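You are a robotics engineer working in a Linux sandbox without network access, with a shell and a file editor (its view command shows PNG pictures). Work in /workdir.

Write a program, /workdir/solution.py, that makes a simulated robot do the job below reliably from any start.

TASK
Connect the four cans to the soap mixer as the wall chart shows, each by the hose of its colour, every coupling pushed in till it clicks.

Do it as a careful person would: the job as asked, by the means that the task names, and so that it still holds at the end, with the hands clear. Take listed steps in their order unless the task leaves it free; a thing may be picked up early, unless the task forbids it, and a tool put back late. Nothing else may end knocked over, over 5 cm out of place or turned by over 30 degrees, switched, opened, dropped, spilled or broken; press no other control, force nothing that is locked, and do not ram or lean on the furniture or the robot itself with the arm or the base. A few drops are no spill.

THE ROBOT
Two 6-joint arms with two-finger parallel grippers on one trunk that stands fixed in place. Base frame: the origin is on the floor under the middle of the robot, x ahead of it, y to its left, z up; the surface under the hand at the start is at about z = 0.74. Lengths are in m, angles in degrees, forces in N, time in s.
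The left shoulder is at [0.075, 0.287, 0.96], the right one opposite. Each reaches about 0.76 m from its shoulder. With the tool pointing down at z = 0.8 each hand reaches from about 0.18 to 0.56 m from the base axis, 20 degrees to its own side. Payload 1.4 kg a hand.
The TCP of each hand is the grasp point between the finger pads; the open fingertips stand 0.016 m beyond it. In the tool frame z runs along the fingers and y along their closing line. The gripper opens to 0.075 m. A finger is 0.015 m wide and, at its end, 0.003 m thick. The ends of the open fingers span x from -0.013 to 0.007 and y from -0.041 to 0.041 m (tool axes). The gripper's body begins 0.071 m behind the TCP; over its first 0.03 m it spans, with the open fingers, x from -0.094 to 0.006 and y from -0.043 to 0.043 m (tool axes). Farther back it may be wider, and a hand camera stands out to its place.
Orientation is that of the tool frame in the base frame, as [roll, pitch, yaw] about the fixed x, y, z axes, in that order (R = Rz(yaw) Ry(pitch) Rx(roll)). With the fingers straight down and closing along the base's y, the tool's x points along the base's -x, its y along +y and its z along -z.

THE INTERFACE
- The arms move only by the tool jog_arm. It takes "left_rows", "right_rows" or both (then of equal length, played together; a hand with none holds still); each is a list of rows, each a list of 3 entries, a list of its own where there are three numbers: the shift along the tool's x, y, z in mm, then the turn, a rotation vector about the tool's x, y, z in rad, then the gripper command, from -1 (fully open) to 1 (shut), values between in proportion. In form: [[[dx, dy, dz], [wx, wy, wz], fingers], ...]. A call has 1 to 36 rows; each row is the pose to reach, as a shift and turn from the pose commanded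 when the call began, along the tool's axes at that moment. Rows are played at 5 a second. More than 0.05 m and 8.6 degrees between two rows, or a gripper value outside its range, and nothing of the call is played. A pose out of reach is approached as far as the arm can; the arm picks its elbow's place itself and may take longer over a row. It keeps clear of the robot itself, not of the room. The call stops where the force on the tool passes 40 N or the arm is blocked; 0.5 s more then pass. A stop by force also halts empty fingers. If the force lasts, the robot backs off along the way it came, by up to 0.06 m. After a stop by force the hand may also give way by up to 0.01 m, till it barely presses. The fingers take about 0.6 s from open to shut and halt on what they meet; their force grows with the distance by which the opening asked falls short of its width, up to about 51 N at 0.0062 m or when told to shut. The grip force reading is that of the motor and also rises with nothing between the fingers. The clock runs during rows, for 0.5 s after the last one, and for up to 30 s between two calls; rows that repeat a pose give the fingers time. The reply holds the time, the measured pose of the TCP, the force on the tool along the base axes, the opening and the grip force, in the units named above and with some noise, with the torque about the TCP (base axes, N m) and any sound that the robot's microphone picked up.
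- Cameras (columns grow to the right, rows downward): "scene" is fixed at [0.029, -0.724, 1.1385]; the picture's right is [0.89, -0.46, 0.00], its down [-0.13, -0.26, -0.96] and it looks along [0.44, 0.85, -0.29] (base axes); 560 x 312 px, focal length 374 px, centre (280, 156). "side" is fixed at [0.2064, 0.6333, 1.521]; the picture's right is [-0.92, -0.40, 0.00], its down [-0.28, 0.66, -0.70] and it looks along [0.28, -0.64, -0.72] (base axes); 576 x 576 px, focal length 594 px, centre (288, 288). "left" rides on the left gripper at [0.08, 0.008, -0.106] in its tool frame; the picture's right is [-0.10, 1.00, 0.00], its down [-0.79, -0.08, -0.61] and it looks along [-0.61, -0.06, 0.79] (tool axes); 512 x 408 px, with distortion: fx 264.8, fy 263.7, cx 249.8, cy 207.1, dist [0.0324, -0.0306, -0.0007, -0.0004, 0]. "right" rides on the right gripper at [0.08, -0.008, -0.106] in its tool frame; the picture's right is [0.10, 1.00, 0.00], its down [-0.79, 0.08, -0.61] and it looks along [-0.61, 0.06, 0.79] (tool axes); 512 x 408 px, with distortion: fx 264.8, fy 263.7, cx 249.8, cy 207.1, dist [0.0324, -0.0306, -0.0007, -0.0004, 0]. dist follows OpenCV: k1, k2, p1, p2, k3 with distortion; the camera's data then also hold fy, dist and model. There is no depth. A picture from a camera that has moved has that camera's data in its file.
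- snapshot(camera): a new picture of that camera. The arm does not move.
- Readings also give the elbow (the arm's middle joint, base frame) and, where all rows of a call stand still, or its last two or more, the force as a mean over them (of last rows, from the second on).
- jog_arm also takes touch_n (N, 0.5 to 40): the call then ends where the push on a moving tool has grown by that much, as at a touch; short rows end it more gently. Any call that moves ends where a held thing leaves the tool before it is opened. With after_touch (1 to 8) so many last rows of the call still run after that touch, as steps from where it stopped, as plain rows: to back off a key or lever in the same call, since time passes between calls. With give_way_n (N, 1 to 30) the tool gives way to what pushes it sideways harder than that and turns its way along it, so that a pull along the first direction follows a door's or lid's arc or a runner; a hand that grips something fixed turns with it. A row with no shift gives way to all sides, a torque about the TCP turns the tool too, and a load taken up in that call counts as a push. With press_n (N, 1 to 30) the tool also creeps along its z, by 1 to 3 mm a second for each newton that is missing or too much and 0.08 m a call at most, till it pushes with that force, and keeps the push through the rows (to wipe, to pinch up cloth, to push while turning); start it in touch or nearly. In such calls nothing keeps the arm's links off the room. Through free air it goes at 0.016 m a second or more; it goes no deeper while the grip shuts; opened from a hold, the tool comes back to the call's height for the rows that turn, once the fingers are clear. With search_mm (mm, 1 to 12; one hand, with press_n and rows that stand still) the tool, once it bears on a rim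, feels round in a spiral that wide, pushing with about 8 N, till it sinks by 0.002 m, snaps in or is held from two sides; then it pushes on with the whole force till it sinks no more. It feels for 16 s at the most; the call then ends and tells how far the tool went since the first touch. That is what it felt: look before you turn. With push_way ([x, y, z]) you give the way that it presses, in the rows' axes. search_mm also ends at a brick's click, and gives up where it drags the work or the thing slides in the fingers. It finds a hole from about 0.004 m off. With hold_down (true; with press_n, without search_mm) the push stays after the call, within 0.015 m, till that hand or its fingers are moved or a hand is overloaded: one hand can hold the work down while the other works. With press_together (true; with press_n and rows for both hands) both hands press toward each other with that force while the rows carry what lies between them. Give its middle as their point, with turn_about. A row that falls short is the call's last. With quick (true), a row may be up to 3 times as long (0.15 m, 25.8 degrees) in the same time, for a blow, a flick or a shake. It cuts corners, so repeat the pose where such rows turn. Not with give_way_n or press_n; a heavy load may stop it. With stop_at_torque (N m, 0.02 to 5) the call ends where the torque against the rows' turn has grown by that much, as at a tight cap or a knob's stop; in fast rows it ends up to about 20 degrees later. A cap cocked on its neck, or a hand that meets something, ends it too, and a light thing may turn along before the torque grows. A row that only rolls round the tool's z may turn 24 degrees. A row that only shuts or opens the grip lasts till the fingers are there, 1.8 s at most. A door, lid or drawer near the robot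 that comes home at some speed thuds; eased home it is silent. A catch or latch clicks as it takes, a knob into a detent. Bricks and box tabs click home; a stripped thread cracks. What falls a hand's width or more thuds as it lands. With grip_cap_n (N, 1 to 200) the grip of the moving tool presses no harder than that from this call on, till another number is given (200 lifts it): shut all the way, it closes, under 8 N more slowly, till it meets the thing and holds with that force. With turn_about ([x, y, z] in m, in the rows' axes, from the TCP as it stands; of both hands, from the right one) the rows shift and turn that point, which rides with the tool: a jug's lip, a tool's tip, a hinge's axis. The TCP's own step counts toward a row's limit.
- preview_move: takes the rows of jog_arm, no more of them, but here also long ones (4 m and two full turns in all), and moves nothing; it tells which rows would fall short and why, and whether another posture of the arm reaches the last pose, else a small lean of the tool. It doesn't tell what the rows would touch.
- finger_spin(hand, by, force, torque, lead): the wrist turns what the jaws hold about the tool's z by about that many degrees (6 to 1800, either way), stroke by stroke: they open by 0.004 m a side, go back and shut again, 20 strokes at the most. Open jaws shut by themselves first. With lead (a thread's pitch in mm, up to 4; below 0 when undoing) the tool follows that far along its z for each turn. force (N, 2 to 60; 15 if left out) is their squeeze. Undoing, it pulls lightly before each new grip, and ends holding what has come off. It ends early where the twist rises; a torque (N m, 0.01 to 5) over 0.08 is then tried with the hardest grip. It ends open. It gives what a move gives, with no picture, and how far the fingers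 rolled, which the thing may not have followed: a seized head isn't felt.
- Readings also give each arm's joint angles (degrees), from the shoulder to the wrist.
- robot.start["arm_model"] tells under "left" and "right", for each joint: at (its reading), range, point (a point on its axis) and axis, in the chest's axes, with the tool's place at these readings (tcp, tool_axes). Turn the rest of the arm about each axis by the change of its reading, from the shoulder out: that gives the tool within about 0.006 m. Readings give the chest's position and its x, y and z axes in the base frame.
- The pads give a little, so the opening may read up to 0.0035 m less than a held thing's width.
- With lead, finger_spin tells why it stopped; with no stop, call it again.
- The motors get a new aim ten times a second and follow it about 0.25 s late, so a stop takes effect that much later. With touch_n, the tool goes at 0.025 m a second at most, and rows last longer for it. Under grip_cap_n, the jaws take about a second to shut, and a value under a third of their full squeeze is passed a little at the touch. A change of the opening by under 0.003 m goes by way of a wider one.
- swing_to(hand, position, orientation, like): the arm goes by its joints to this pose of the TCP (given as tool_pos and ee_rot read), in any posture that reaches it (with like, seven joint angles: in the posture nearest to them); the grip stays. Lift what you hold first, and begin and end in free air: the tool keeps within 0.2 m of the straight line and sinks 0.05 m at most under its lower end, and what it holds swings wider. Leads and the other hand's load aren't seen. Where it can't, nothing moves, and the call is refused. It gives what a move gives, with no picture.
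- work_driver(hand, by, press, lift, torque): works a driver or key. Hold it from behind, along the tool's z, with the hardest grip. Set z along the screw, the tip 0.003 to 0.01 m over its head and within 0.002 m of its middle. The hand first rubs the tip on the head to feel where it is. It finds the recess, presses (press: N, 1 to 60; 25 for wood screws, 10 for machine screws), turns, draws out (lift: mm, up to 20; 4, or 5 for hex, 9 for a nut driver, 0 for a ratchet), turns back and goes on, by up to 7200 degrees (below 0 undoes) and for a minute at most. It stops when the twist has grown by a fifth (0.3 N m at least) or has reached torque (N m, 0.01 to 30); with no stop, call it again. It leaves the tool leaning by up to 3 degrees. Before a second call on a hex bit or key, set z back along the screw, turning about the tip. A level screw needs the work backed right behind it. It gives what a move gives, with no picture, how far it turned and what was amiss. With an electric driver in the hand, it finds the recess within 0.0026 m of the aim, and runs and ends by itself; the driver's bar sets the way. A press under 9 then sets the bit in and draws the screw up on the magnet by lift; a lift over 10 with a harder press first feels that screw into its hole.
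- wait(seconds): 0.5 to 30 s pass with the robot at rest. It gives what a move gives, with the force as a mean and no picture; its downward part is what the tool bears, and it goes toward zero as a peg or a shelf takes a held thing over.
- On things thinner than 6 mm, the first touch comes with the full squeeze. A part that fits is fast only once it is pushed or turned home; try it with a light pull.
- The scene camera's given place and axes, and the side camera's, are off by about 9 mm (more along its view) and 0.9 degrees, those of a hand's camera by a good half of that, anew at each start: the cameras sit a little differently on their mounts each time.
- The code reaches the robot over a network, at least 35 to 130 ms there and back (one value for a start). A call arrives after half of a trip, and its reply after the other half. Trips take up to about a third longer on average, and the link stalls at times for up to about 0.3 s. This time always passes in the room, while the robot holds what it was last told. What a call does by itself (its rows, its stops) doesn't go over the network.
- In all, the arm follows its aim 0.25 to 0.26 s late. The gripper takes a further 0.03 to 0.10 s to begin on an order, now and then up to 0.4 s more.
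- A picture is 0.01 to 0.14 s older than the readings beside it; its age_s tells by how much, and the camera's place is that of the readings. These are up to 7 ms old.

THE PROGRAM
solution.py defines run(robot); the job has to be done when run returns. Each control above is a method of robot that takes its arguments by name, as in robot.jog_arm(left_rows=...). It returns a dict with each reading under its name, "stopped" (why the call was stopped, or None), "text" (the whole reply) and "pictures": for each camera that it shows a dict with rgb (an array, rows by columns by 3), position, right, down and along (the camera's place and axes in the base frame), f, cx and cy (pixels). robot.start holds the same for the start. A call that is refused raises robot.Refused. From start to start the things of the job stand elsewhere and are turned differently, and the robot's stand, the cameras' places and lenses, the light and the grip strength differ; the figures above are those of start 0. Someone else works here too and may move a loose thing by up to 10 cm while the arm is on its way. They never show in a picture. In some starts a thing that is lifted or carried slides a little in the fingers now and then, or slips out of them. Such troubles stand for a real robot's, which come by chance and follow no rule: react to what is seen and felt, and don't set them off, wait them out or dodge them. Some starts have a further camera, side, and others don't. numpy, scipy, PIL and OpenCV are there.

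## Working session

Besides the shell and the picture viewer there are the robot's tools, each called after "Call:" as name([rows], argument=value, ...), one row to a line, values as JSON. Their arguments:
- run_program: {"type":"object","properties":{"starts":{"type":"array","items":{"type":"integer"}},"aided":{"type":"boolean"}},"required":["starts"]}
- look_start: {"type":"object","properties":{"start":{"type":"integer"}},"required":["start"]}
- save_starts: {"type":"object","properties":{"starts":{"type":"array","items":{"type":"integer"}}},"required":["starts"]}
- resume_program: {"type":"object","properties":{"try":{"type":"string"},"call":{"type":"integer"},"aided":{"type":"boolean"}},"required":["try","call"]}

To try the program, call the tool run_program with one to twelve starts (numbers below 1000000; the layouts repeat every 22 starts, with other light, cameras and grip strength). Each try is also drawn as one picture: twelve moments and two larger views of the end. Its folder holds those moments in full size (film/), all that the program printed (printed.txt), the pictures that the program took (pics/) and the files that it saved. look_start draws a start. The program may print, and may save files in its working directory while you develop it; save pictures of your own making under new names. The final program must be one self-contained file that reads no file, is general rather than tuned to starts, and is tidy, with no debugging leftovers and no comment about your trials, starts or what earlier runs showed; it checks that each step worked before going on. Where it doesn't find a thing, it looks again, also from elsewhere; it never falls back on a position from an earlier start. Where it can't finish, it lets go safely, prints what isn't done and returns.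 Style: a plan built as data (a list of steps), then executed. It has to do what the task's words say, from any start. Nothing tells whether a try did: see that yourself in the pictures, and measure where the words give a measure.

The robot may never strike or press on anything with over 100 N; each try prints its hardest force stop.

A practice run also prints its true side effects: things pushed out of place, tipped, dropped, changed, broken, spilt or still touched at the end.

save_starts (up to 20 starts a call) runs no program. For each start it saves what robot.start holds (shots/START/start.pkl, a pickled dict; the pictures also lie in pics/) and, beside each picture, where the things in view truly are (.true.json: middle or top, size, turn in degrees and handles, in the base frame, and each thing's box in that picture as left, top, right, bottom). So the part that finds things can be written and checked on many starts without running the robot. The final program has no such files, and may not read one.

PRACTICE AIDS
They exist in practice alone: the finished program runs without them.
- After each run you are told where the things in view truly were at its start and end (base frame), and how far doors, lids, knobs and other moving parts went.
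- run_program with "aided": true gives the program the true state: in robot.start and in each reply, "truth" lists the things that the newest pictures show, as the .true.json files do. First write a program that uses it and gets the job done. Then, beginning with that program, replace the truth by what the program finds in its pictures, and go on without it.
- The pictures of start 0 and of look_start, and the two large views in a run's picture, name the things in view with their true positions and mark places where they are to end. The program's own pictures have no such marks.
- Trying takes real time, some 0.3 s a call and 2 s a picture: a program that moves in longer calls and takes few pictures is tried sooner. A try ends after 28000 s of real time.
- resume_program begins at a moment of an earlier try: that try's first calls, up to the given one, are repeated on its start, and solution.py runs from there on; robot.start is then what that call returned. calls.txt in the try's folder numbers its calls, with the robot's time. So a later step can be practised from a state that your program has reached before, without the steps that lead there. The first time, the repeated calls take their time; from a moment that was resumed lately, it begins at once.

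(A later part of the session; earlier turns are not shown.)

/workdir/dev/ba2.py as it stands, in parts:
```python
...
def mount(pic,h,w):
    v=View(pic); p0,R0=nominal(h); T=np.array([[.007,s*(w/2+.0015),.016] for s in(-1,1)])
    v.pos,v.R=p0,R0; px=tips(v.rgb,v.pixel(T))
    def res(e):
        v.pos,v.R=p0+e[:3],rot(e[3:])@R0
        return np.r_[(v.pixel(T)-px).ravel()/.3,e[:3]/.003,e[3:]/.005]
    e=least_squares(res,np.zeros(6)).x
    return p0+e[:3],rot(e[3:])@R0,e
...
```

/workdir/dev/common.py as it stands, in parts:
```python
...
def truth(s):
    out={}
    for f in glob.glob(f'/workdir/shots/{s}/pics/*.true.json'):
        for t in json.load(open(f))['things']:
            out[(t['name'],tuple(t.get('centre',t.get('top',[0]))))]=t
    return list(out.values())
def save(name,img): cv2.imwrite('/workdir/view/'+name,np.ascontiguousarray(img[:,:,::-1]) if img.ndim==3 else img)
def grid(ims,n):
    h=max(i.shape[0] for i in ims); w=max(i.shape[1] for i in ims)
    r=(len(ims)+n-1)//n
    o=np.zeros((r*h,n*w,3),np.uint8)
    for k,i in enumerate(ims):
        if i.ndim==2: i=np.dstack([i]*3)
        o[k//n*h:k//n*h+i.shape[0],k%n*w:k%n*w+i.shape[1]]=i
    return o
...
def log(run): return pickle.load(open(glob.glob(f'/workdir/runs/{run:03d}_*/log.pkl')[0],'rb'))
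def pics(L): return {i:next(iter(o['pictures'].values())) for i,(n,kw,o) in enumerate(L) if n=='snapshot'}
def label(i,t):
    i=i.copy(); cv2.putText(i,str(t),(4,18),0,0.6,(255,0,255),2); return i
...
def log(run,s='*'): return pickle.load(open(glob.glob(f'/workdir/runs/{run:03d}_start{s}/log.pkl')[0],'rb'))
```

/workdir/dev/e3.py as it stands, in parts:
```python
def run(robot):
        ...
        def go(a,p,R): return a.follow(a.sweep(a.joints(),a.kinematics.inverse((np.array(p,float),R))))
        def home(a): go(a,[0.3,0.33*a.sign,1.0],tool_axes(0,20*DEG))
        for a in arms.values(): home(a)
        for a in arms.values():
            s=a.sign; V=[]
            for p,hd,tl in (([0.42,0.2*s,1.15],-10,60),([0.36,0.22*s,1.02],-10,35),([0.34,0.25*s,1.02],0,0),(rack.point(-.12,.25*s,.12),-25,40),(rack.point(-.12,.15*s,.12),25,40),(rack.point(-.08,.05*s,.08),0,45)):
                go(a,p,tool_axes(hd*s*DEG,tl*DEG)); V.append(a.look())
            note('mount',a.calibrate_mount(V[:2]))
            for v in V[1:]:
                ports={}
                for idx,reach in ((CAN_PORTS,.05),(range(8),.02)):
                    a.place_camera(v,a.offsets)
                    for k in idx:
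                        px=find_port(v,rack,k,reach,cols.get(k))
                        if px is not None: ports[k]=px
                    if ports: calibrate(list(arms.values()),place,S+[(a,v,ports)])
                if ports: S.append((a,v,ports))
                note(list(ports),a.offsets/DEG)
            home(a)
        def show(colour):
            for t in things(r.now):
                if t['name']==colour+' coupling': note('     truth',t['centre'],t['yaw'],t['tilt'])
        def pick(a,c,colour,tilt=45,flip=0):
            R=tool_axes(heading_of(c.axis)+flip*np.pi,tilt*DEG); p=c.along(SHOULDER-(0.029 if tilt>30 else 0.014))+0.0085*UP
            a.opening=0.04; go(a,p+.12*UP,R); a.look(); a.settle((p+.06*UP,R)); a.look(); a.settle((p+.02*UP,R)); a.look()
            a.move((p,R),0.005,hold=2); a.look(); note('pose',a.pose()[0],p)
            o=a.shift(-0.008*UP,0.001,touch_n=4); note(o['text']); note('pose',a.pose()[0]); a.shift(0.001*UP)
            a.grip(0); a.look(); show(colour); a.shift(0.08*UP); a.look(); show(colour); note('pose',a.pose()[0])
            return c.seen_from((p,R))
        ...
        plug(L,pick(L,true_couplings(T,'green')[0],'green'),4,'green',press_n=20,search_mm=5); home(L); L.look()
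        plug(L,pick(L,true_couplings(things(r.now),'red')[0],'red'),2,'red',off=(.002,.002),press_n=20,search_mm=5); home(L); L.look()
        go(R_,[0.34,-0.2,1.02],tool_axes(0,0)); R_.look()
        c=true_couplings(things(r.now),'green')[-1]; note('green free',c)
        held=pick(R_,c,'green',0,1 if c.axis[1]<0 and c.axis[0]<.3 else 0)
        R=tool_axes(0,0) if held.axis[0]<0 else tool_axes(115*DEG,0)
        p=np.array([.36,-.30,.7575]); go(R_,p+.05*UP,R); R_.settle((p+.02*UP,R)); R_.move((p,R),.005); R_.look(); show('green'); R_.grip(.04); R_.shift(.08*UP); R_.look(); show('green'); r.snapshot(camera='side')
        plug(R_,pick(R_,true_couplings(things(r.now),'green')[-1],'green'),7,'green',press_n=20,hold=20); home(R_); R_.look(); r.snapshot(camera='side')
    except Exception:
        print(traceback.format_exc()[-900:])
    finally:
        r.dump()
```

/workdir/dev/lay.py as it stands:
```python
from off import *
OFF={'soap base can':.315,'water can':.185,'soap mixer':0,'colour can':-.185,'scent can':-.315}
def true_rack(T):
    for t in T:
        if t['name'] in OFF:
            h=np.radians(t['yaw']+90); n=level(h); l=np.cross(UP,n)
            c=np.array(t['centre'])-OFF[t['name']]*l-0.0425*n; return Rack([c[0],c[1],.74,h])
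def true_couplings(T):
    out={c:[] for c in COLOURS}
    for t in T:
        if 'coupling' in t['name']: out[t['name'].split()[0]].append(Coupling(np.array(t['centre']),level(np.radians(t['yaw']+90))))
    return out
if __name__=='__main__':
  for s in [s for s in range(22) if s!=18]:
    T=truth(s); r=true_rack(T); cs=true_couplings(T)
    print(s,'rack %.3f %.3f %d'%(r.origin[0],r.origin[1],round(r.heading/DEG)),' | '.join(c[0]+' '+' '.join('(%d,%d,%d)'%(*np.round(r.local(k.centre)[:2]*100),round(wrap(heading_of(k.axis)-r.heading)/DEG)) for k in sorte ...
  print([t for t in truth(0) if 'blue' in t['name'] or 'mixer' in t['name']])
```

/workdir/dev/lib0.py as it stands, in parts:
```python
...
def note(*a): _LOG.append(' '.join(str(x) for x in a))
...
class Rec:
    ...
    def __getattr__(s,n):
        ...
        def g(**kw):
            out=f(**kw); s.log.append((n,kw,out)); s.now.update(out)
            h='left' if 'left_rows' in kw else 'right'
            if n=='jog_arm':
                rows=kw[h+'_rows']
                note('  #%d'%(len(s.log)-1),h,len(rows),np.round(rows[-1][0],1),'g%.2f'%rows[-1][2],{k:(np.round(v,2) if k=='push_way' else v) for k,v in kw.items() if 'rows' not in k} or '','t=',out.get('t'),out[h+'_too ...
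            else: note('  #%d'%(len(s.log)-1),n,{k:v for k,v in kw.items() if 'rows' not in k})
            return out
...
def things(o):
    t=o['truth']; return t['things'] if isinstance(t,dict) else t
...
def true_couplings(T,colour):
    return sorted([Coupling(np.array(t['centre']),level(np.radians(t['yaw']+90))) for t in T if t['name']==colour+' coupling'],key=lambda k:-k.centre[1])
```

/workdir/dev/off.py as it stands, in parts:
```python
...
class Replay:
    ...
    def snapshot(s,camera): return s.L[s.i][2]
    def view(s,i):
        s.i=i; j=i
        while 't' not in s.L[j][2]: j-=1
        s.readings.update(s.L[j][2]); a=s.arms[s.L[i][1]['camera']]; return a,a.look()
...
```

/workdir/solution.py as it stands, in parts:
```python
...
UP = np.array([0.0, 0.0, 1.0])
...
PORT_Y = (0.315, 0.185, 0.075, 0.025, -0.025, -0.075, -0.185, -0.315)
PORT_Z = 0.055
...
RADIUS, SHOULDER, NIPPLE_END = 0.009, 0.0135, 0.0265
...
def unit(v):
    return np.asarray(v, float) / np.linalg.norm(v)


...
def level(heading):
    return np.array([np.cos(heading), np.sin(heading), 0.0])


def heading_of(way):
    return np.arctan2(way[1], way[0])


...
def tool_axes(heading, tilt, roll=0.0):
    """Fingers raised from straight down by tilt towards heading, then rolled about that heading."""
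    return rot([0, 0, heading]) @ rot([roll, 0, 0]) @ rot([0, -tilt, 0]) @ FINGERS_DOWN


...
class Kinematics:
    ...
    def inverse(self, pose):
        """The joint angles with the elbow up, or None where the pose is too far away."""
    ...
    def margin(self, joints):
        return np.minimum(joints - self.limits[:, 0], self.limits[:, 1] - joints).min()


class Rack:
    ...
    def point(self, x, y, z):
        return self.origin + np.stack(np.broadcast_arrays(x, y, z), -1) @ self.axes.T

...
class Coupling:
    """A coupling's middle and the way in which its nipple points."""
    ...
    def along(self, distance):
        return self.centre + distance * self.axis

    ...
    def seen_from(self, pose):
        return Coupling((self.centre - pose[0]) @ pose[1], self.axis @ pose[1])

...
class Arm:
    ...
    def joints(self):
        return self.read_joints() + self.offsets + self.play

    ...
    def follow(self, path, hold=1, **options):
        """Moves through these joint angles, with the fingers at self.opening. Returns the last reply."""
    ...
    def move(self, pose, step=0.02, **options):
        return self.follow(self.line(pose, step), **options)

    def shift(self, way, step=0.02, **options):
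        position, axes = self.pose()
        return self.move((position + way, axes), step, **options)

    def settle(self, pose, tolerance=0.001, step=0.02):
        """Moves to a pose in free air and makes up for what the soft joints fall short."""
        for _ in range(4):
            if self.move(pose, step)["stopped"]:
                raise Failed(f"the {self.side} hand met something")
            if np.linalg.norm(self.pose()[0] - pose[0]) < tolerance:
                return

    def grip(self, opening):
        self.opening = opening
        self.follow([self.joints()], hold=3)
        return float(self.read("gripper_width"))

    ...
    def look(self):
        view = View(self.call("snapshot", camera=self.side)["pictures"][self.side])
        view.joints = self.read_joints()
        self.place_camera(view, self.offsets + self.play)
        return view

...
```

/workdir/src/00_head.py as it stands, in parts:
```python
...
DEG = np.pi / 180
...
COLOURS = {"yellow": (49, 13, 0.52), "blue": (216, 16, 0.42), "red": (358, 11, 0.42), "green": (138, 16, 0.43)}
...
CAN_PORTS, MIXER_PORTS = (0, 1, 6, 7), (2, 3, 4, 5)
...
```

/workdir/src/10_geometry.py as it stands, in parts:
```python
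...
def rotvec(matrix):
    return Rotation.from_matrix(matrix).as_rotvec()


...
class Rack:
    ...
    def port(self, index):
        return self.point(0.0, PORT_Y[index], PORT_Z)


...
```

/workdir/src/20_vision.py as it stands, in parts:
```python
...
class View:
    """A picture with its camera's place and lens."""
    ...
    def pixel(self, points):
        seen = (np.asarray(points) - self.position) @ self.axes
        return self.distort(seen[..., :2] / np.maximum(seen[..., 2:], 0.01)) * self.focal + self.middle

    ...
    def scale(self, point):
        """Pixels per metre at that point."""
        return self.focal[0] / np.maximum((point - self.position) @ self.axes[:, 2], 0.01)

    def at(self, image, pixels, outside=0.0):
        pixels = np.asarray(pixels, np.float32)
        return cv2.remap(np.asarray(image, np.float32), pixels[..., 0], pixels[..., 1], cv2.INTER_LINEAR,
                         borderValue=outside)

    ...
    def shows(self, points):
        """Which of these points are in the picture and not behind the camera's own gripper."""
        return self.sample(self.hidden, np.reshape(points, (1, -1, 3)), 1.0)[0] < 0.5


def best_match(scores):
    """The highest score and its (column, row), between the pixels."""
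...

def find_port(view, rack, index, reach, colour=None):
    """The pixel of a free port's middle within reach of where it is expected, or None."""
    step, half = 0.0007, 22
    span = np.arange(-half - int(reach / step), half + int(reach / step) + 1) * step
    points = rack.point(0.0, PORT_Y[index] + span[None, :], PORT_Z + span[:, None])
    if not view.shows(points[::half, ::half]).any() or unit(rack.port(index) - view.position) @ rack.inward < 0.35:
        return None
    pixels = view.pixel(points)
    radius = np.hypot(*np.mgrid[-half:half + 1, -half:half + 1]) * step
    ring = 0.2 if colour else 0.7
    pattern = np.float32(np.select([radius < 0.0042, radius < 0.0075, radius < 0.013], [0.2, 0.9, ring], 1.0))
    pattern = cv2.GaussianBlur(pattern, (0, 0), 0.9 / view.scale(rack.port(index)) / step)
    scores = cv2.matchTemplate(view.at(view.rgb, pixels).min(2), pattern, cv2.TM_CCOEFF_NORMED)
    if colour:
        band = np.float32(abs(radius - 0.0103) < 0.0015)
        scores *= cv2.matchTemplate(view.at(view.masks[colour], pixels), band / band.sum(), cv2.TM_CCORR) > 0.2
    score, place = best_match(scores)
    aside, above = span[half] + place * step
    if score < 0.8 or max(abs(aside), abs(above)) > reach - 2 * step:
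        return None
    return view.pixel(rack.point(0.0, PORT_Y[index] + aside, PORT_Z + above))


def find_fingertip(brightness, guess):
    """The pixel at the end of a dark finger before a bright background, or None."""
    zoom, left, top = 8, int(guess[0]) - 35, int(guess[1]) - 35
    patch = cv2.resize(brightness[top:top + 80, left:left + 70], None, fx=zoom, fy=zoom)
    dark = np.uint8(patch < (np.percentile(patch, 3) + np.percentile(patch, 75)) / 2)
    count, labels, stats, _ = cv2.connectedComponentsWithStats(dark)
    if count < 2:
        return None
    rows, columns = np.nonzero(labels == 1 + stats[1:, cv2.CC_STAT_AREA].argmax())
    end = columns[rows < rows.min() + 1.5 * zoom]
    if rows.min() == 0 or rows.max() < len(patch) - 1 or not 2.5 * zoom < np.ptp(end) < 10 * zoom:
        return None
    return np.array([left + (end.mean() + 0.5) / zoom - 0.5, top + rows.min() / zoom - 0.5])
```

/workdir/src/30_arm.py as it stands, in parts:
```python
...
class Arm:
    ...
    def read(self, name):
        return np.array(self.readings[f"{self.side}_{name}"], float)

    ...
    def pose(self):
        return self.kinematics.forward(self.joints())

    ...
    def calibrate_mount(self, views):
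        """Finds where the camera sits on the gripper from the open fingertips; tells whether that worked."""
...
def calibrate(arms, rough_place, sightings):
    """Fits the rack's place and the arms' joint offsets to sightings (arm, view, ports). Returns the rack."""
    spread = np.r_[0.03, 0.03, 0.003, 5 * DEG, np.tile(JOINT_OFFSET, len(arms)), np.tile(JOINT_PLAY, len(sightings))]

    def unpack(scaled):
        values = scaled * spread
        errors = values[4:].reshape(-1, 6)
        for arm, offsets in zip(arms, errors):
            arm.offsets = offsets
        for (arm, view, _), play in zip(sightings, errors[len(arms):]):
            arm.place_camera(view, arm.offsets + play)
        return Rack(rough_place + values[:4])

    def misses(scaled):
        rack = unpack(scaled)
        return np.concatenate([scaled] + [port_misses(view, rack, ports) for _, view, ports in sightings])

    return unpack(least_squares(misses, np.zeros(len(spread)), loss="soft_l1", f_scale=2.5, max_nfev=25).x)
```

View /workdir/runs/005_start0/film.png

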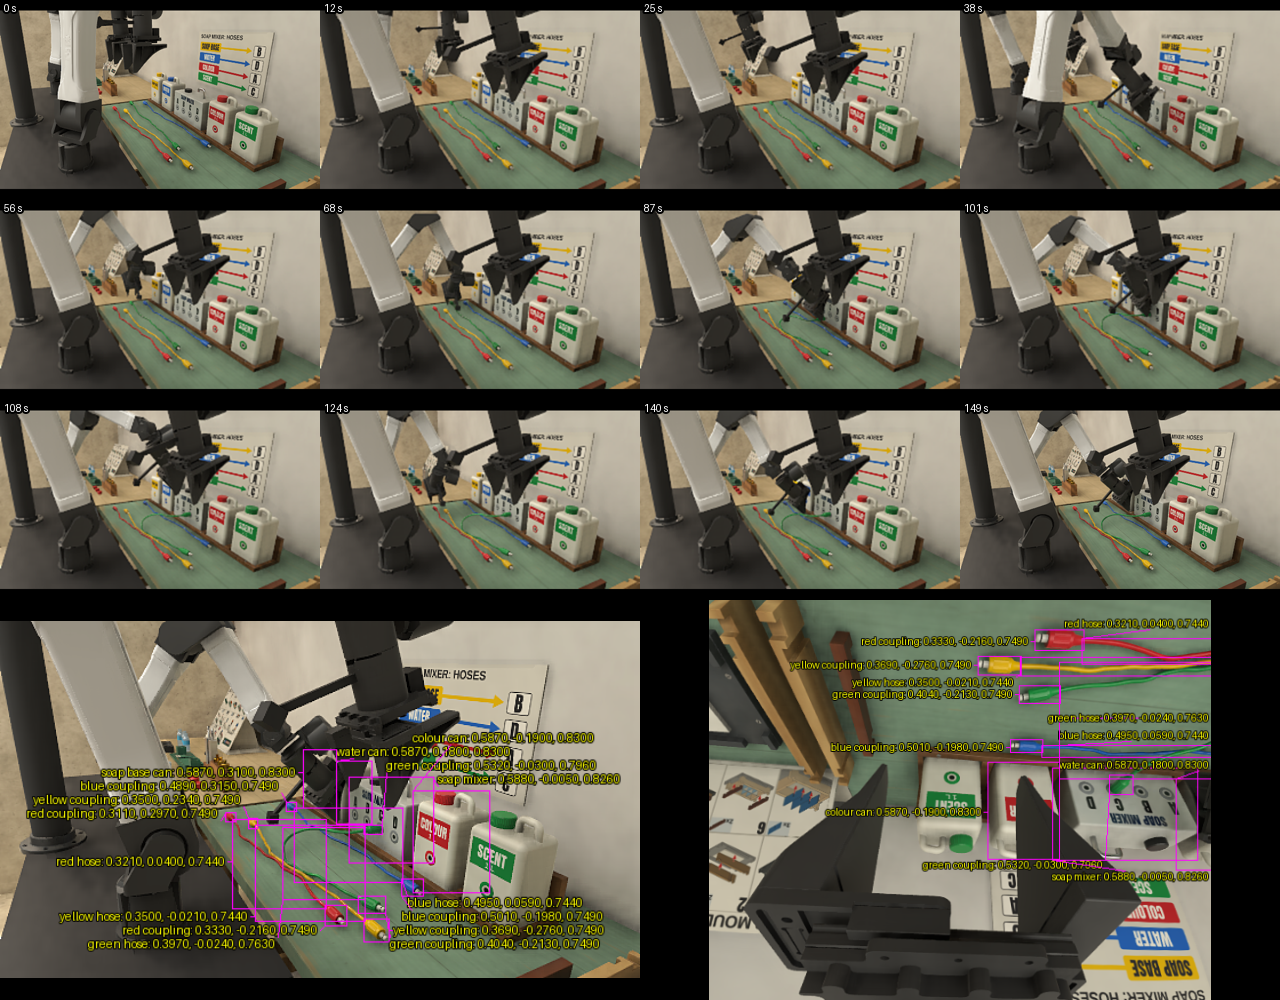

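```bash
cd /workdir; sed -n '1,/#29/p' runs/005_start0/notes.txt | cut -c1-140 | grep -v snapshot; grep '#41' runs/005_start0/notes.txt; cd dev; python3 -c "
from common import *
L=log(5); P=pics(L); print(list(P))
print({k:v for k,v in L[72][2].items() if k not in('truth','text')})
save('a.png',grid([label(P[i]['rgb'][::-1,::-1].copy(),i) for i in (30,35,40,42,46,48,50,55,58,71,73,83)],4))
"
```

```text
  #1 left 10 [-43.2 232.6  32. ] g-1.00  t= 2.6 [0.2999, 0.3318, 1.0006] F [2.4, 0.2, 2.1] w 0.0749 0.1  {"left joints allow a turn about th
  #2 right 9 [ -49.1 -217.8   30.7] g-1.00  t= 5.1 [0.2992, -0.3303, 1.0009] F [3.3, -1.1, 2.0] w 0.0749 0.0  {"right joints allow a turn ab
  #3 left 10 [-161.9 -133.5 -100.6] g-1.00  t= 7.7 [0.4165, 0.1954, 1.1493] F [0.8, -0.2, 2.1] w 0.0749 0.0  {"left joints allow a turn abou
  #5 left 6 [142.1  12.8  12.8] g-1.00  t= 9.7 [0.3636, 0.2202, 1.0211] F [1.0, -1.1, 2.6] w 0.0749 0.1  {"left joints allow a turn about th
  #7 left 8 [ 23.7  25.4 -15.6] g-1.00  t= 12.1 [0.3378, 0.2515, 1.0194] F [-3.9, 0.2, -2.2] w 0.0749 0.0  {"left joints allow a turn about 
  #9 left 10 [-87.5  -6.7 158.9] g-1.00  t= 14.9 [0.4239, 0.244, 0.8591] F [4.8, -0.2, -0.8] w 0.0749 0.0  {"left joints allow a turn about 
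  #11 left 11 [-31.7 -90.   26.3] g-1.00  t= 17.9 [0.425, 0.144, 0.8612] F [-0.1, -0.9, 1.7] w 0.0749 0.0  {"left joints allow a turn about 
  #13 left 6 [  30.6 -106.2   29.2] g-1.00  t= 19.9 [0.4638, 0.0464, 0.8187] F [-3.1, 2.8, 0.6] w 0.0749 0.1  {"left joints allow a turn abo
mount True
[] [0. 0. 0. 0. 0. 0.]
[] [0. 0. 0. 0. 0. 0.]
[0, 1, 3, 4, 5] [ 0.4725 -2.7869 -0.0244  1.0016  1.4296 -0.4025]
[0, 1, 2, 3] [ 0.7763 -2.8733  0.1706  0.926   1.2428 -0.0743]
[1, 2, 3, 5] [ 0.9869 -2.9936  0.8301  0.4143  1.3936  0.3126]
  #15 left 16 [ -12.3  288.4 -229.9] g-1.00  t= 24.9 [0.3103, 0.3318, 0.9917] F [1.7, -1.1, 1.7] w 0.0749 0.0  {"left joints allow a turn ab
  #16 right 10 [-163.5  130.4 -100.7] g-1.00  t= 27.5 [0.4185, -0.2, 1.1482] F [-3.8, -1.2, -3.2] w 0.0749 0.0  {"right joints allow a turn 
  #18 right 6 [141.5  -9.2  11.8] g-1.00  t= 29.5 [0.3637, -0.2194, 1.0248] F [-1.0, -0.9, 1.7] w 0.0749 0.2  {"right joints allow a turn ab
  #20 right 8 [ 25.8 -26.2 -12.8] g-1.00  t= 31.9 [0.3388, -0.2503, 1.0178] F [-4.3, -0.2, -2.4] w 0.0749 0.1  {"right joints allow a turn a
  #22 right 10 [-87.   -5.5 157.1] g-1.00  t= 34.7 [0.4228, -0.2542, 0.8589] F [2.6, -0.1, -1.6] w 0.0749 0.1  {"right joints allow a turn a
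  #24 right 11 [-33.   89.8  26.4] g-1.00  t= 37.7 [0.4246, -0.1535, 0.8614] F [-3.7, -3.2, 0.0] w 0.0749 0.0  {"right joints allow a turn a
  #26 right 6 [ 30.7 105.7  29.9] g-1.00  t= 39.6 [0.4646, -0.0565, 0.8206] F [-1.2, -1.4, 2.7] w 0.0749 0.0  {"right joints allow a turn ab
mount True
[1, 6, 7, 2, 3, 4, 5] [ 0.2105 -0.1875 -0.1354  0.4233  0.9072 -0.0185]
[1, 6, 7, 2, 3] [ 0.4379 -0.2162 -0.1664  0.2904  1.1736  0.1923]
[0, 1, 6, 7, 2, 3, 4] [ 0.463  -0.2843 -0.0058  0.3084  1.1685  0.2707]
[6, 7, 4, 5] [ 0.4918 -0.2571 -0.1295  0.4676  1.2504  0.2213]
[6, 2, 4, 5] [ 0.4244 -0.1756 -0.2426  0.6135  1.2554  0.1554]
  #28 right 15 [ -12.  -275.5 -236.8] g-1.00  t= 50.5 [0.3045, -0.3316, 0.9951] F [2.6, -0.5, 1.7] w 0.0749 0.1  {"right joints allow a turn
  #29 left 18 [-60.4   4.2 158.4] g-0.07  t= 54.8 [0.4149, 0.3322, 0.8606] F [-4.4, 1.6, 1.2] w 0.0402 0.1  {"left joints allow a turn about
  #41 left 6 [13.3  1.2 14. ] g-0.07  t= 66.0 [0.4127, 0.335, 0.749] F [1.3, -8.8, 19.3] w 0.0398 0.1  {'left_mean force': [0.74, -8.45, 19.61], 'right_mean force': [1.3, 0.03, 0.12], "left joints allow a turn about the tool's z of": [220.0, -20.0]}
[4, 6, 8, 10, 12, 14, 17, 19, 21, 23, 25, 27, 30, 35, 40, 42, 46, 48, 50, 55, 58, 63, 66, 71, 73, 74, 75, 77, 79, 81, 83, 85, 87, 92, 97, 99, 103, 105, 107, 112, 117, 119]
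{'stopped': 'stopped in row 4 (left hand): it sank and bears again, or is held from two sides; the commanded pose is now the measured one', 't': 101.3, 'left_tool_pos': [0.5259, -0.0202, 0.7971], 'left_ee_rot': [174.8, 38.0, 173.8], 'left_wrist_force': [-3.5, -0.2, 1.5], 'left_mean force': [-16.1, 4.42, 6.72], 'left_ft_torque': [0.05, -0.13, 0.03], 'left_gripper_width': 0.0164, 'left_grip_force': 50.9, 'left_joint angles': [39.5, 56.7, 0.0, 67.1, 25.7, 114.3, 28.4], 'left_elbow': [0.2459, 0.1471, 1.105], 'right_tool_pos': [0.3042, -0.3318, 0.9949], 'right_ee_rot': [178.8, 20.4, 179.7], 'right_wrist_force': [-0.7, 0.6, -0.3], 'right_mean force': [-0.02, 0.11, -0.01], 'right_ft_torque': [-0.05, 0.0, 0.01], 'right_gripper_width': 0.0749, 'right_grip_force': 0.0, 'right_joint angles': [-8.8, -14.7, 0.0, 113.9, 60.7, 85.9, -8.0], 'right_elbow': [0.0141, -0.2929, 1.2149], "left joints allow a turn about the tool's z of": [150.0, -90.0], 'the left tool went since the first touch': [0.007, 0.0004, 0.0013], 'chest position': [-0.0002, 0.0001, 0.9599], 'chest axes': [[1.0, 0.0, 0.0001], [0.0, 1.0, 0.0], [-0.0001, 0.0, 1.0]], 'heard': 'snap', 'stopped in row 4 (left hand)': 'it sank and bears again, or is held from two sides; the commanded pose is now the measured one', 'pictures': {}}
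```

View /workdir/view/a.png

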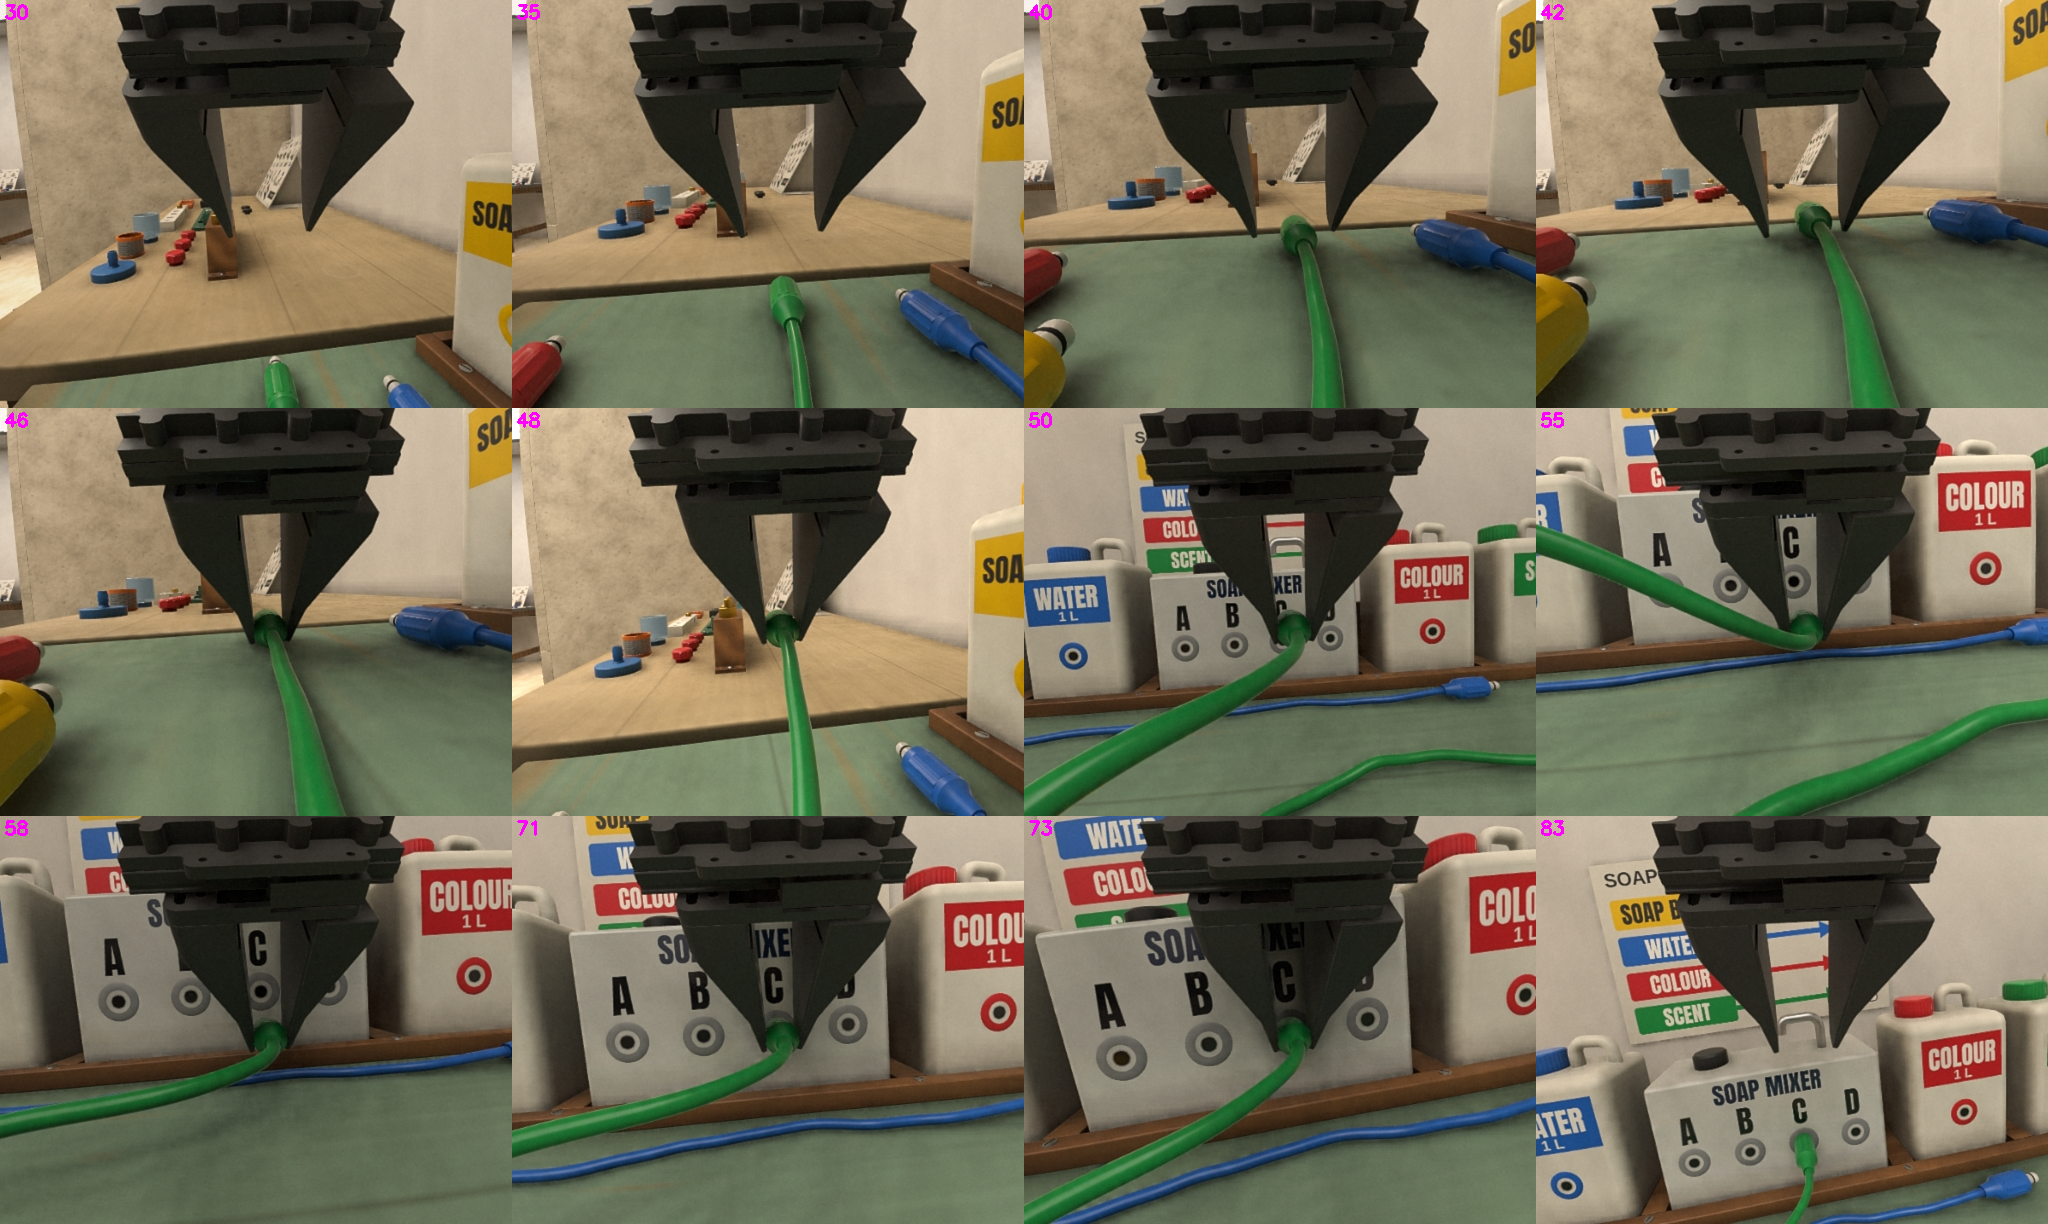

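```bash
cd /workdir/dev; cat > t5.py <<'E'
from lay import *
L=log(5); P=pics(L); r=Replay(L); rack=true_rack(truth(0)); a=r.arms['left']
m0=a.mount
print(a.calibrate_mount([r.view(i)[1] for i in (4,6)]), a.mount[0]-m0[0], rotvec(a.mount[1]@m0[1].T)/DEG)
ims=[]
for i in (6,8,10,12,14,50,58,83):
    a,v=r.view(i); im=np.uint8(v.rgb).copy()
    for k in range(8): cv2.circle(im,tuple(np.int32(v.pixel(rack.port(k)))),3,(255,0,255),-1)
    print(i,a.pose()[0],a.read('tool_pos'),v.position-View(P[i]).position)
    ims.append(label(im[::-1,::-1].copy(),i))
save('a.png',grid(ims,4))
E
python3 t5.py
```

```text
True [-0.0002  0.0039 -0.0027] [ 0.004  -0.0289 -0.1468]
6 [0.3636 0.2202 1.0211] [0.3636 0.2202 1.0211] [-0.001   0.0039  0.0019]
8 [0.3378 0.2515 1.0194] [0.3378 0.2515 1.0194] [0.0002 0.0033 0.0025]
10 [0.4239 0.244  0.8591] [0.4239 0.244  0.8591] [-0.      0.0039  0.002 ]
12 [0.425  0.144  0.8612] [0.425  0.144  0.8612] [-0.0029  0.0024  0.0017]
14 [0.4638 0.0464 0.8187] [0.4638 0.0464 0.8187] [-0.0017  0.0038  0.0015]
50 [ 0.4145 -0.0235  0.8275] [ 0.4145 -0.0235  0.8275] [-0.0018  0.0039  0.0015]
58 [ 0.4937 -0.0245  0.7685] [ 0.4937 -0.0245  0.7685] [-0.0019  0.0038  0.0017]
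83 [ 0.458  -0.0253  0.9175] [ 0.458  -0.0253  0.9175] [-0.0017  0.0038  0.002 ]
```

View /workdir/view/a.png

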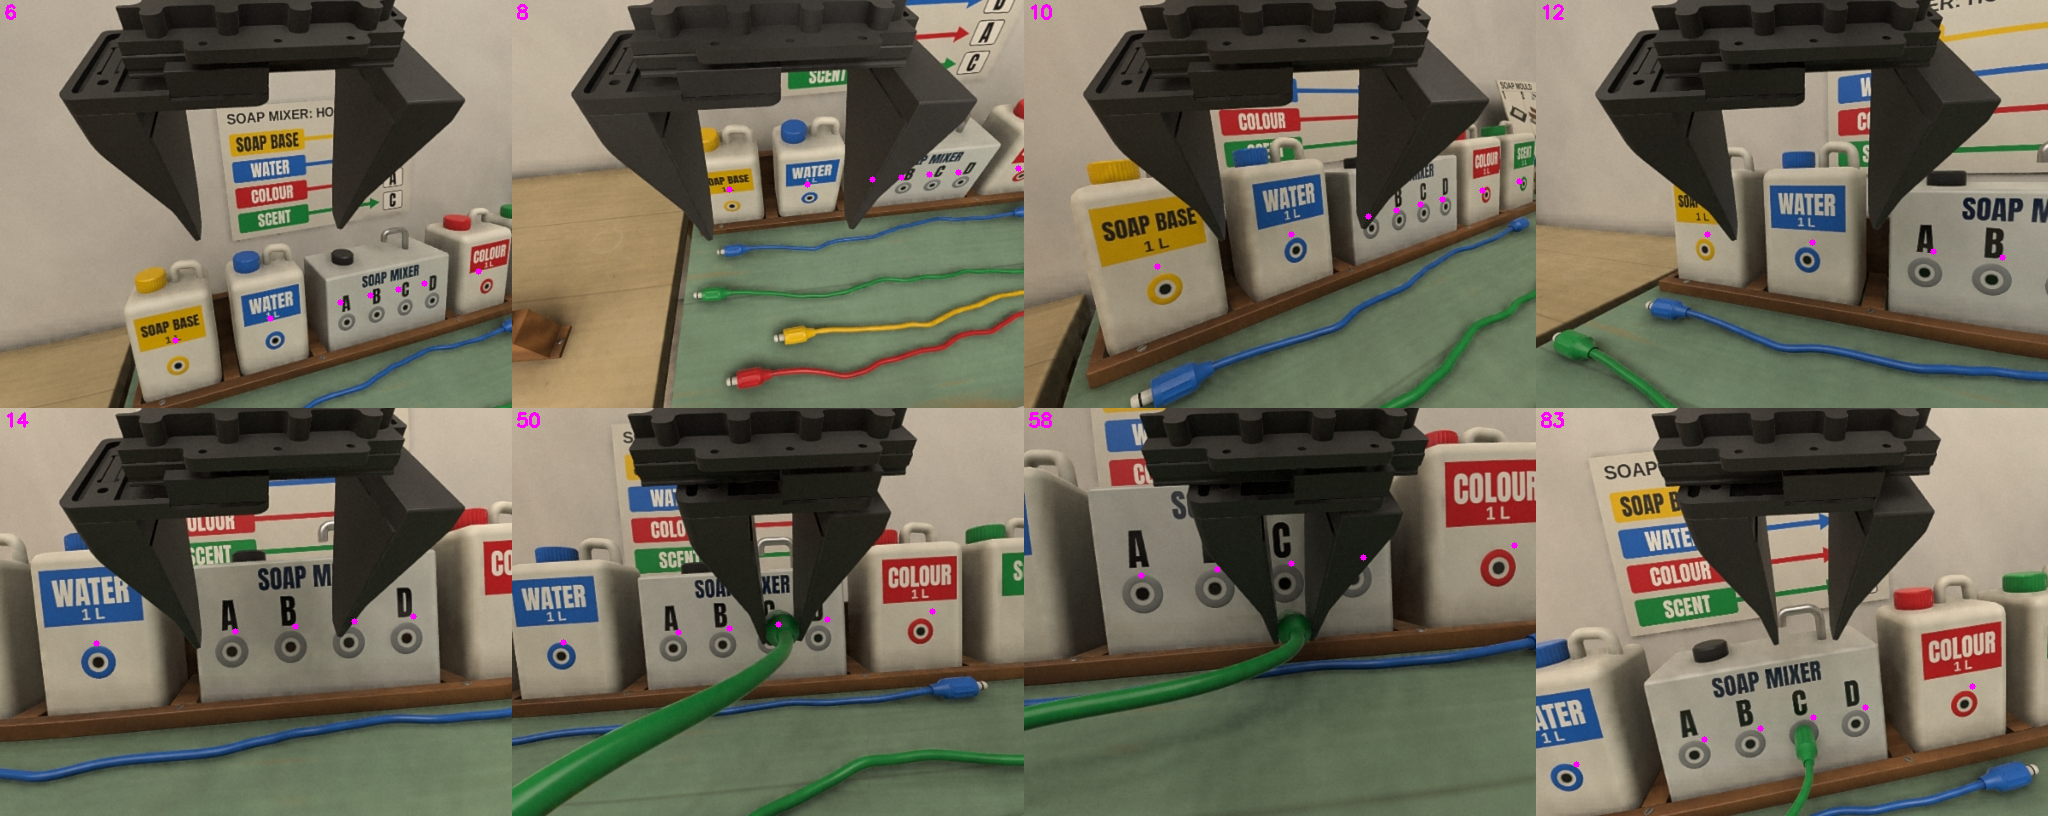

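```bash
cd /workdir/dev; cat > t5.py <<'E'
from lay import *
import inspect
src=open('/workdir/src/20_vision.py').read().replace("    if score < 0.8 or","    print(index,score,aside,above); DBG.append((view.at(view.rgb,pixels),pattern,scores))\n    if score < 0.8 or")
DBG=[]; exec(src)
L=log(5); P=pics(L); r=Replay(L); rack=true_rack(truth(0)); a=r.arms['left']; cols=dict(zip(CAN_PORTS,COLOURS))
a.calibrate_mount([r.view(i)[1] for i in (4,6)])
for i in (6,8,14):
    a,v=r.view(i)
    for k in (0,1,6): print(i,find_port(v,rack,k,.05,cols[k]))
save('a.png',grid([up(np.uint8(d[0]),2) for d in DBG]+[up(np.uint8(DBG[0][1]*255),2)],4))
E
python3 t5.py
```

```text
0 0.6698538 0.001597064465284348 -0.04208772700577974
6 None
1 0.61873806 -0.005388379001617434 -0.0411652015209198
6 None
6 0.59196466 -0.028948060876131058 -0.03753973834812641
6 None
0 0.59871715 0.0007757458664476857 -0.046286270932108166
8 None
1 0.56675667 -0.00831998862475157 -0.04010957922935486
8 None
6 0.34083557 0.011952855098247527 0.024970274761319154
8 None
0 -0.0 -0.0497 -0.0497
14 None
1 0.9181907 0.0006808795377612128 -0.015926667417585853
14 [413.0293 152.9691]
6 0.343345 0.039526965323090545 0.02364510723799467
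14 None
```

View /workdir/view/a.png

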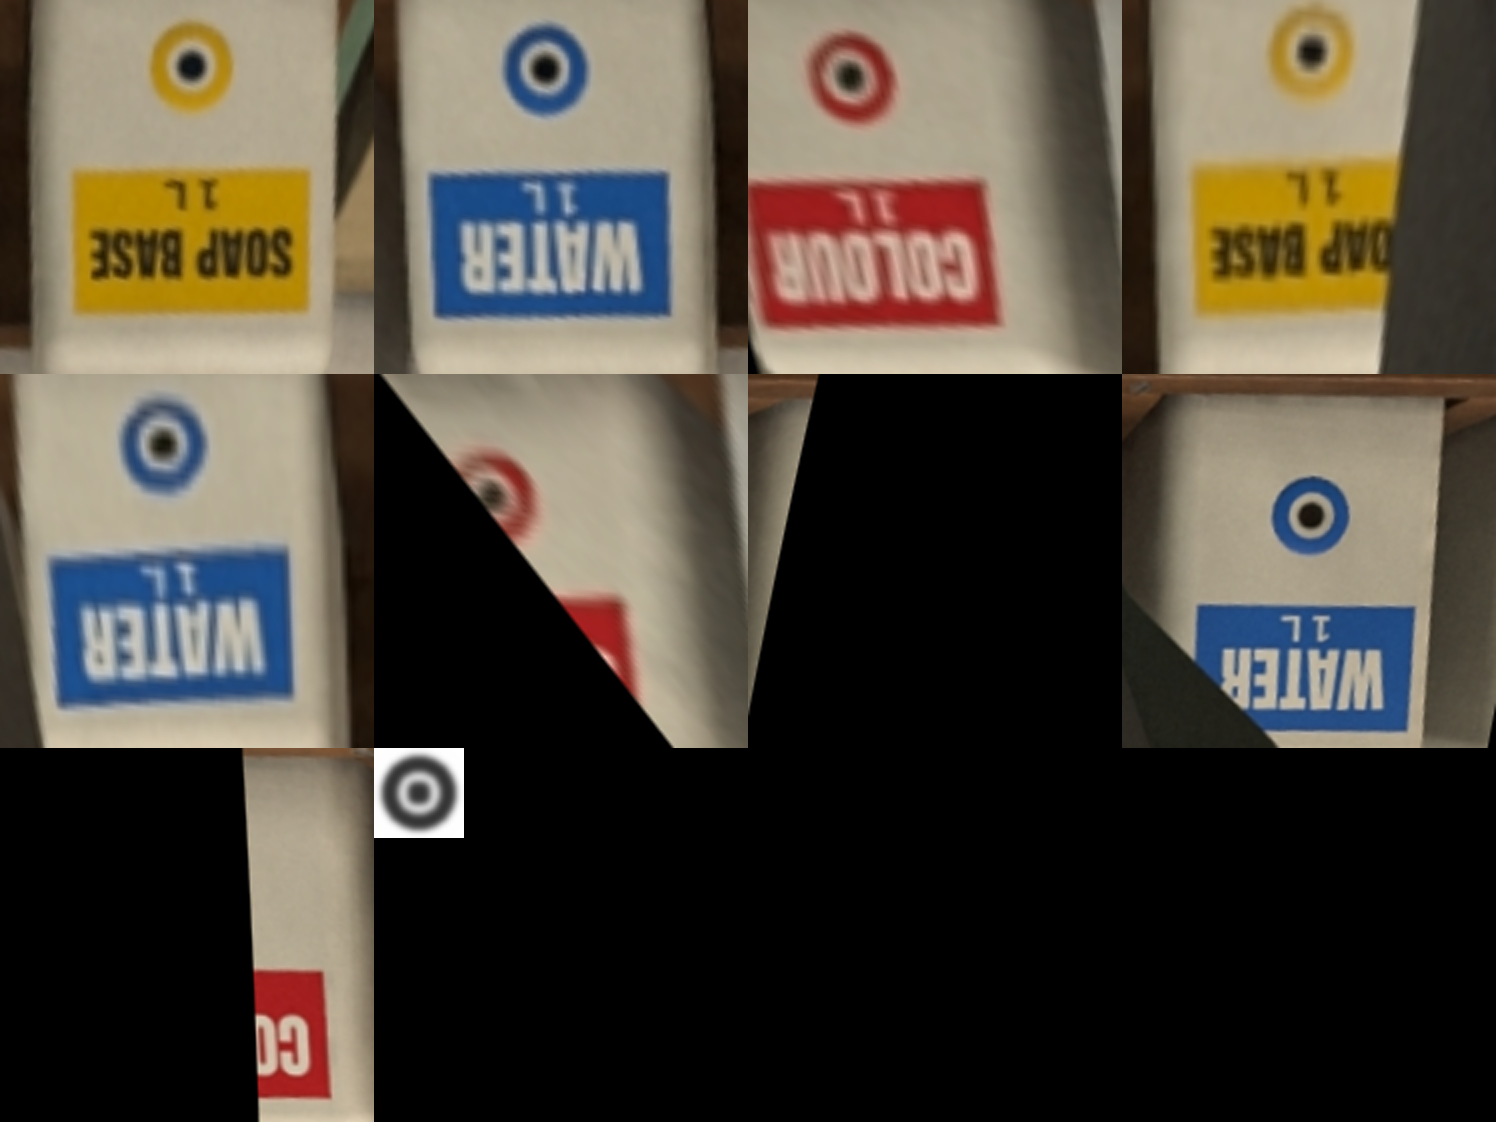

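```bash
cd /workdir; python3 - <<'E'
s=open('src/20_vision.py').read()
a=s.index('def find_port'); b=s.index('def find_fingertip')
s=s[:a]+'''def find_port(view, rack, index, reach, colour=None):
    """The pixel of a free port's middle within reach of where it is expected, or None."""
    step, half, port = 0.0007, 22, rack.port(index)
    span = np.arange(-half - int(reach / step), half + int(reach / step) + 1) * step
    points = rack.point(0.0, PORT_Y[index] + span[None, :], PORT_Z + span[:, None])
    if not view.shows(points[::half, ::half]).any() or unit(port - view.position) @ rack.inward < 0.35:
        return None
    pixels = view.pixel(points)
    face, tint = view.at(view.rgb, pixels).min(2), view.at(view.masks[colour], pixels) if colour else None
    matches = []
    for size in np.exp(np.arange(-int(reach / 0.022), int(reach / 0.022) + 1) * 0.06):
        radius = np.hypot(*np.mgrid[-half:half + 1, -half:half + 1]) * step / size
        pattern = np.select([radius < 0.0042, radius < 0.0075, radius < 0.013], [0.2, 0.9, 0.2 if colour else 0.7], 1.0)
        pattern = cv2.GaussianBlur(np.float32(pattern), (0, 0), 0.9 / view.scale(port) / step)
        scores = cv2.matchTemplate(face, pattern, cv2.TM_CCOEFF_NORMED)
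        if colour:
            band = np.float32(abs(radius - 0.0103) < 0.0015)
            scores *= cv2.matchTemplate(tint, band / band.sum(), cv2.TM_CCORR) > 0.2
        matches.append(best_match(scores))
    score, place = max(matches, key=lambda match: match[0])
    aside, above = span[half] + place * step
    if score < 0.8 or max(abs(aside), abs(above)) > reach - 2 * step:
        return None
    return view.pixel(rack.point(0.0, PORT_Y[index] + aside, PORT_Z + above))


'''+s[b:]
open('src/20_vision.py','w').write(s)
s=open('dev/lib0.py').read()
s=s.replace("out.get('stopped') or '',{k:v for k,v in out.items() if k not in s.start and k not in('stopped','text','taken')} or '')","out[h+'_ee_rot'],(out.get('stopped') or '').split(';')[0],{k:v for k,v in out.items() if k not in s.start and k not in('stopped','text','taken') and 'allow' not in k and 'stopped' not in k and ('mean' not in k or h in k)} or '')")
open('dev/lib0.py','w').write(s)
s=open('dev/e3.py').read()
a=s.index("        def pick("); b=s.index("    except Exception")
s=s[:a].replace('(CAN_PORTS,.05)','(CAN_PORTS,.08)')+'''        def gp(c,tilt):
            return c.along(SHOULDER-(0.030 if tilt>30 else 0.016))+0.0085*UP,tool_axes(heading_of(c.axis),tilt*DEG)
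        def pick(a,c,colour,tilt=45):
            p,R=gp(c,tilt); note('margin',a.kinematics.margin(a.kinematics.inverse((p,R)))/DEG)
            a.opening=0.036; go(a,p+.11*UP,R); a.look(); a.move((p+.06*UP,R)); a.look(); a.settle((p+.02*UP,R),.002); a.look()
            a.move((p-.008*UP,R),0.003,touch_n=7); a.look(); note('pose',a.pose()[0],p)
            a.grip(0); a.look(); show(colour); a.shift(0.08*UP); a.look(); show(colour); note('pose',a.pose()[0])
            return c.seen_from((p,R))
        def lay(a,c,colour):
            p,R=gp(c,0); go(a,p+.05*UP,R); a.settle((p+.02*UP,R),.002); a.move((p-.008*UP,R),.003,touch_n=7); a.look(); show(colour); note('LAID')
        def letgo(a,colour): a.grip(.04); a.shift(.08*UP); a.look(); show(colour); r.snapshot(camera='side')
        def plug(a,held,k,colour,off=(0,0),**kw):
            R=tool_axes(rack.heading,45*DEG); tip=R@held.along(NIPPLE_END)
            at=lambda gap,dz=0:(rack.port(k)-gap*rack.inward+(dz+off[1])*UP+off[0]*rack.axes[:,1]-tip,R)
            go(a,*at(.09,.04)); a.look(); a.settle(at(.03,-.014),.003); a.look(); show(colour); a.settle(at(.01,-.014),.002); a.look(); show(colour)
            a.settle(at(.006),.002); a.look(); show(colour)
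            for _ in range(1):
                c=min(true_couplings(things(r.now),colour),key=lambda c:np.linalg.norm(c.centre-rack.port(k)))
                d=rack.port(k)-.004*rack.inward+off[1]*UP+off[0]*rack.axes[:,1]-c.along(NIPPLE_END); note('corr',d)
                p,R2=a.pose(); a.settle((p+d,R2),0.0008); a.look(); show(colour)
            if kw: a.follow([a.joints()],hold=kw.pop('hold',3),push_way=(rack.inward@a.pose()[1]).tolist(),**kw)
            else:
                for i in range(16):
                    o=a.shift(.002*rack.inward,hold=2)
                    if i%2 or 'heard' in o: a.look(); show(colour)
                    if 'heard' in o: break
            a.look(); show(colour); r.snapshot(camera='scene');  r.snapshot(camera='side')
            a.shift(-0.01*rack.inward,0.001,touch_n=12); a.look(); show(colour)
            a.grip(0.03); a.look(); show(colour); a.shift(0.04*UP-0.01*rack.inward); a.shift(0.08*UP-0.06*rack.inward); a.look(); r.snapshot(camera='side'); show(colour)
        L,R_=arms['left'],arms['right']; now=lambda c:true_couplings(things(r.now),c); C=lambda x,y,h:Coupling(np.array([x,y,.749]),level(h*DEG))
        r.snapshot(camera='side')
        pick(R_,now('green')[-1],'green',0); lay(R_,C(.40,-.25,0),'green'); letgo(R_,'green')
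        plug(R_,pick(R_,now('green')[-1],'green'),7,'green')
        pick(R_,now('green')[0],'green',0); lay(R_,C(.42,0,0),'green'); letgo(R_,'green')
        plug(R_,pick(R_,now('green')[0],'green'),4,'green',off=(.003,0),press_n=12,hold=25); home(R_); r.snapshot(camera='side')
        pick(L,now('yellow')[0],'yellow',0); c=C(.40,.28,30); lay(L,c,'yellow'); L.grip(.023); L.look(); show('yellow')
        p,R=gp(c,45); L.move((p+.002*UP,R)); L.look(); show('yellow'); L.shift(-.008*UP,.002,touch_n=6); L.grip(0); L.look(); show('yellow'); L.shift(.08*UP)
        plug(L,c.seen_from((p,R)),0,'yellow',off=(0,.004),press_n=12,search_mm=6); home(L); L.look(); r.snapshot(camera='side')
'''+s[b:]
open('dev/e3.py','w').write(s)
E
cat src/[0-8]*.py dev/lib0.py dev/e3.py | sed 's/spread = np.r_\[0.03, 0.03, 0.003, 5 \* DEG/spread = np.r_[1e-4,1e-4,1e-4,1e-4/' > solution.py; python3 -c "import solution"
```

```text
(no output)
```

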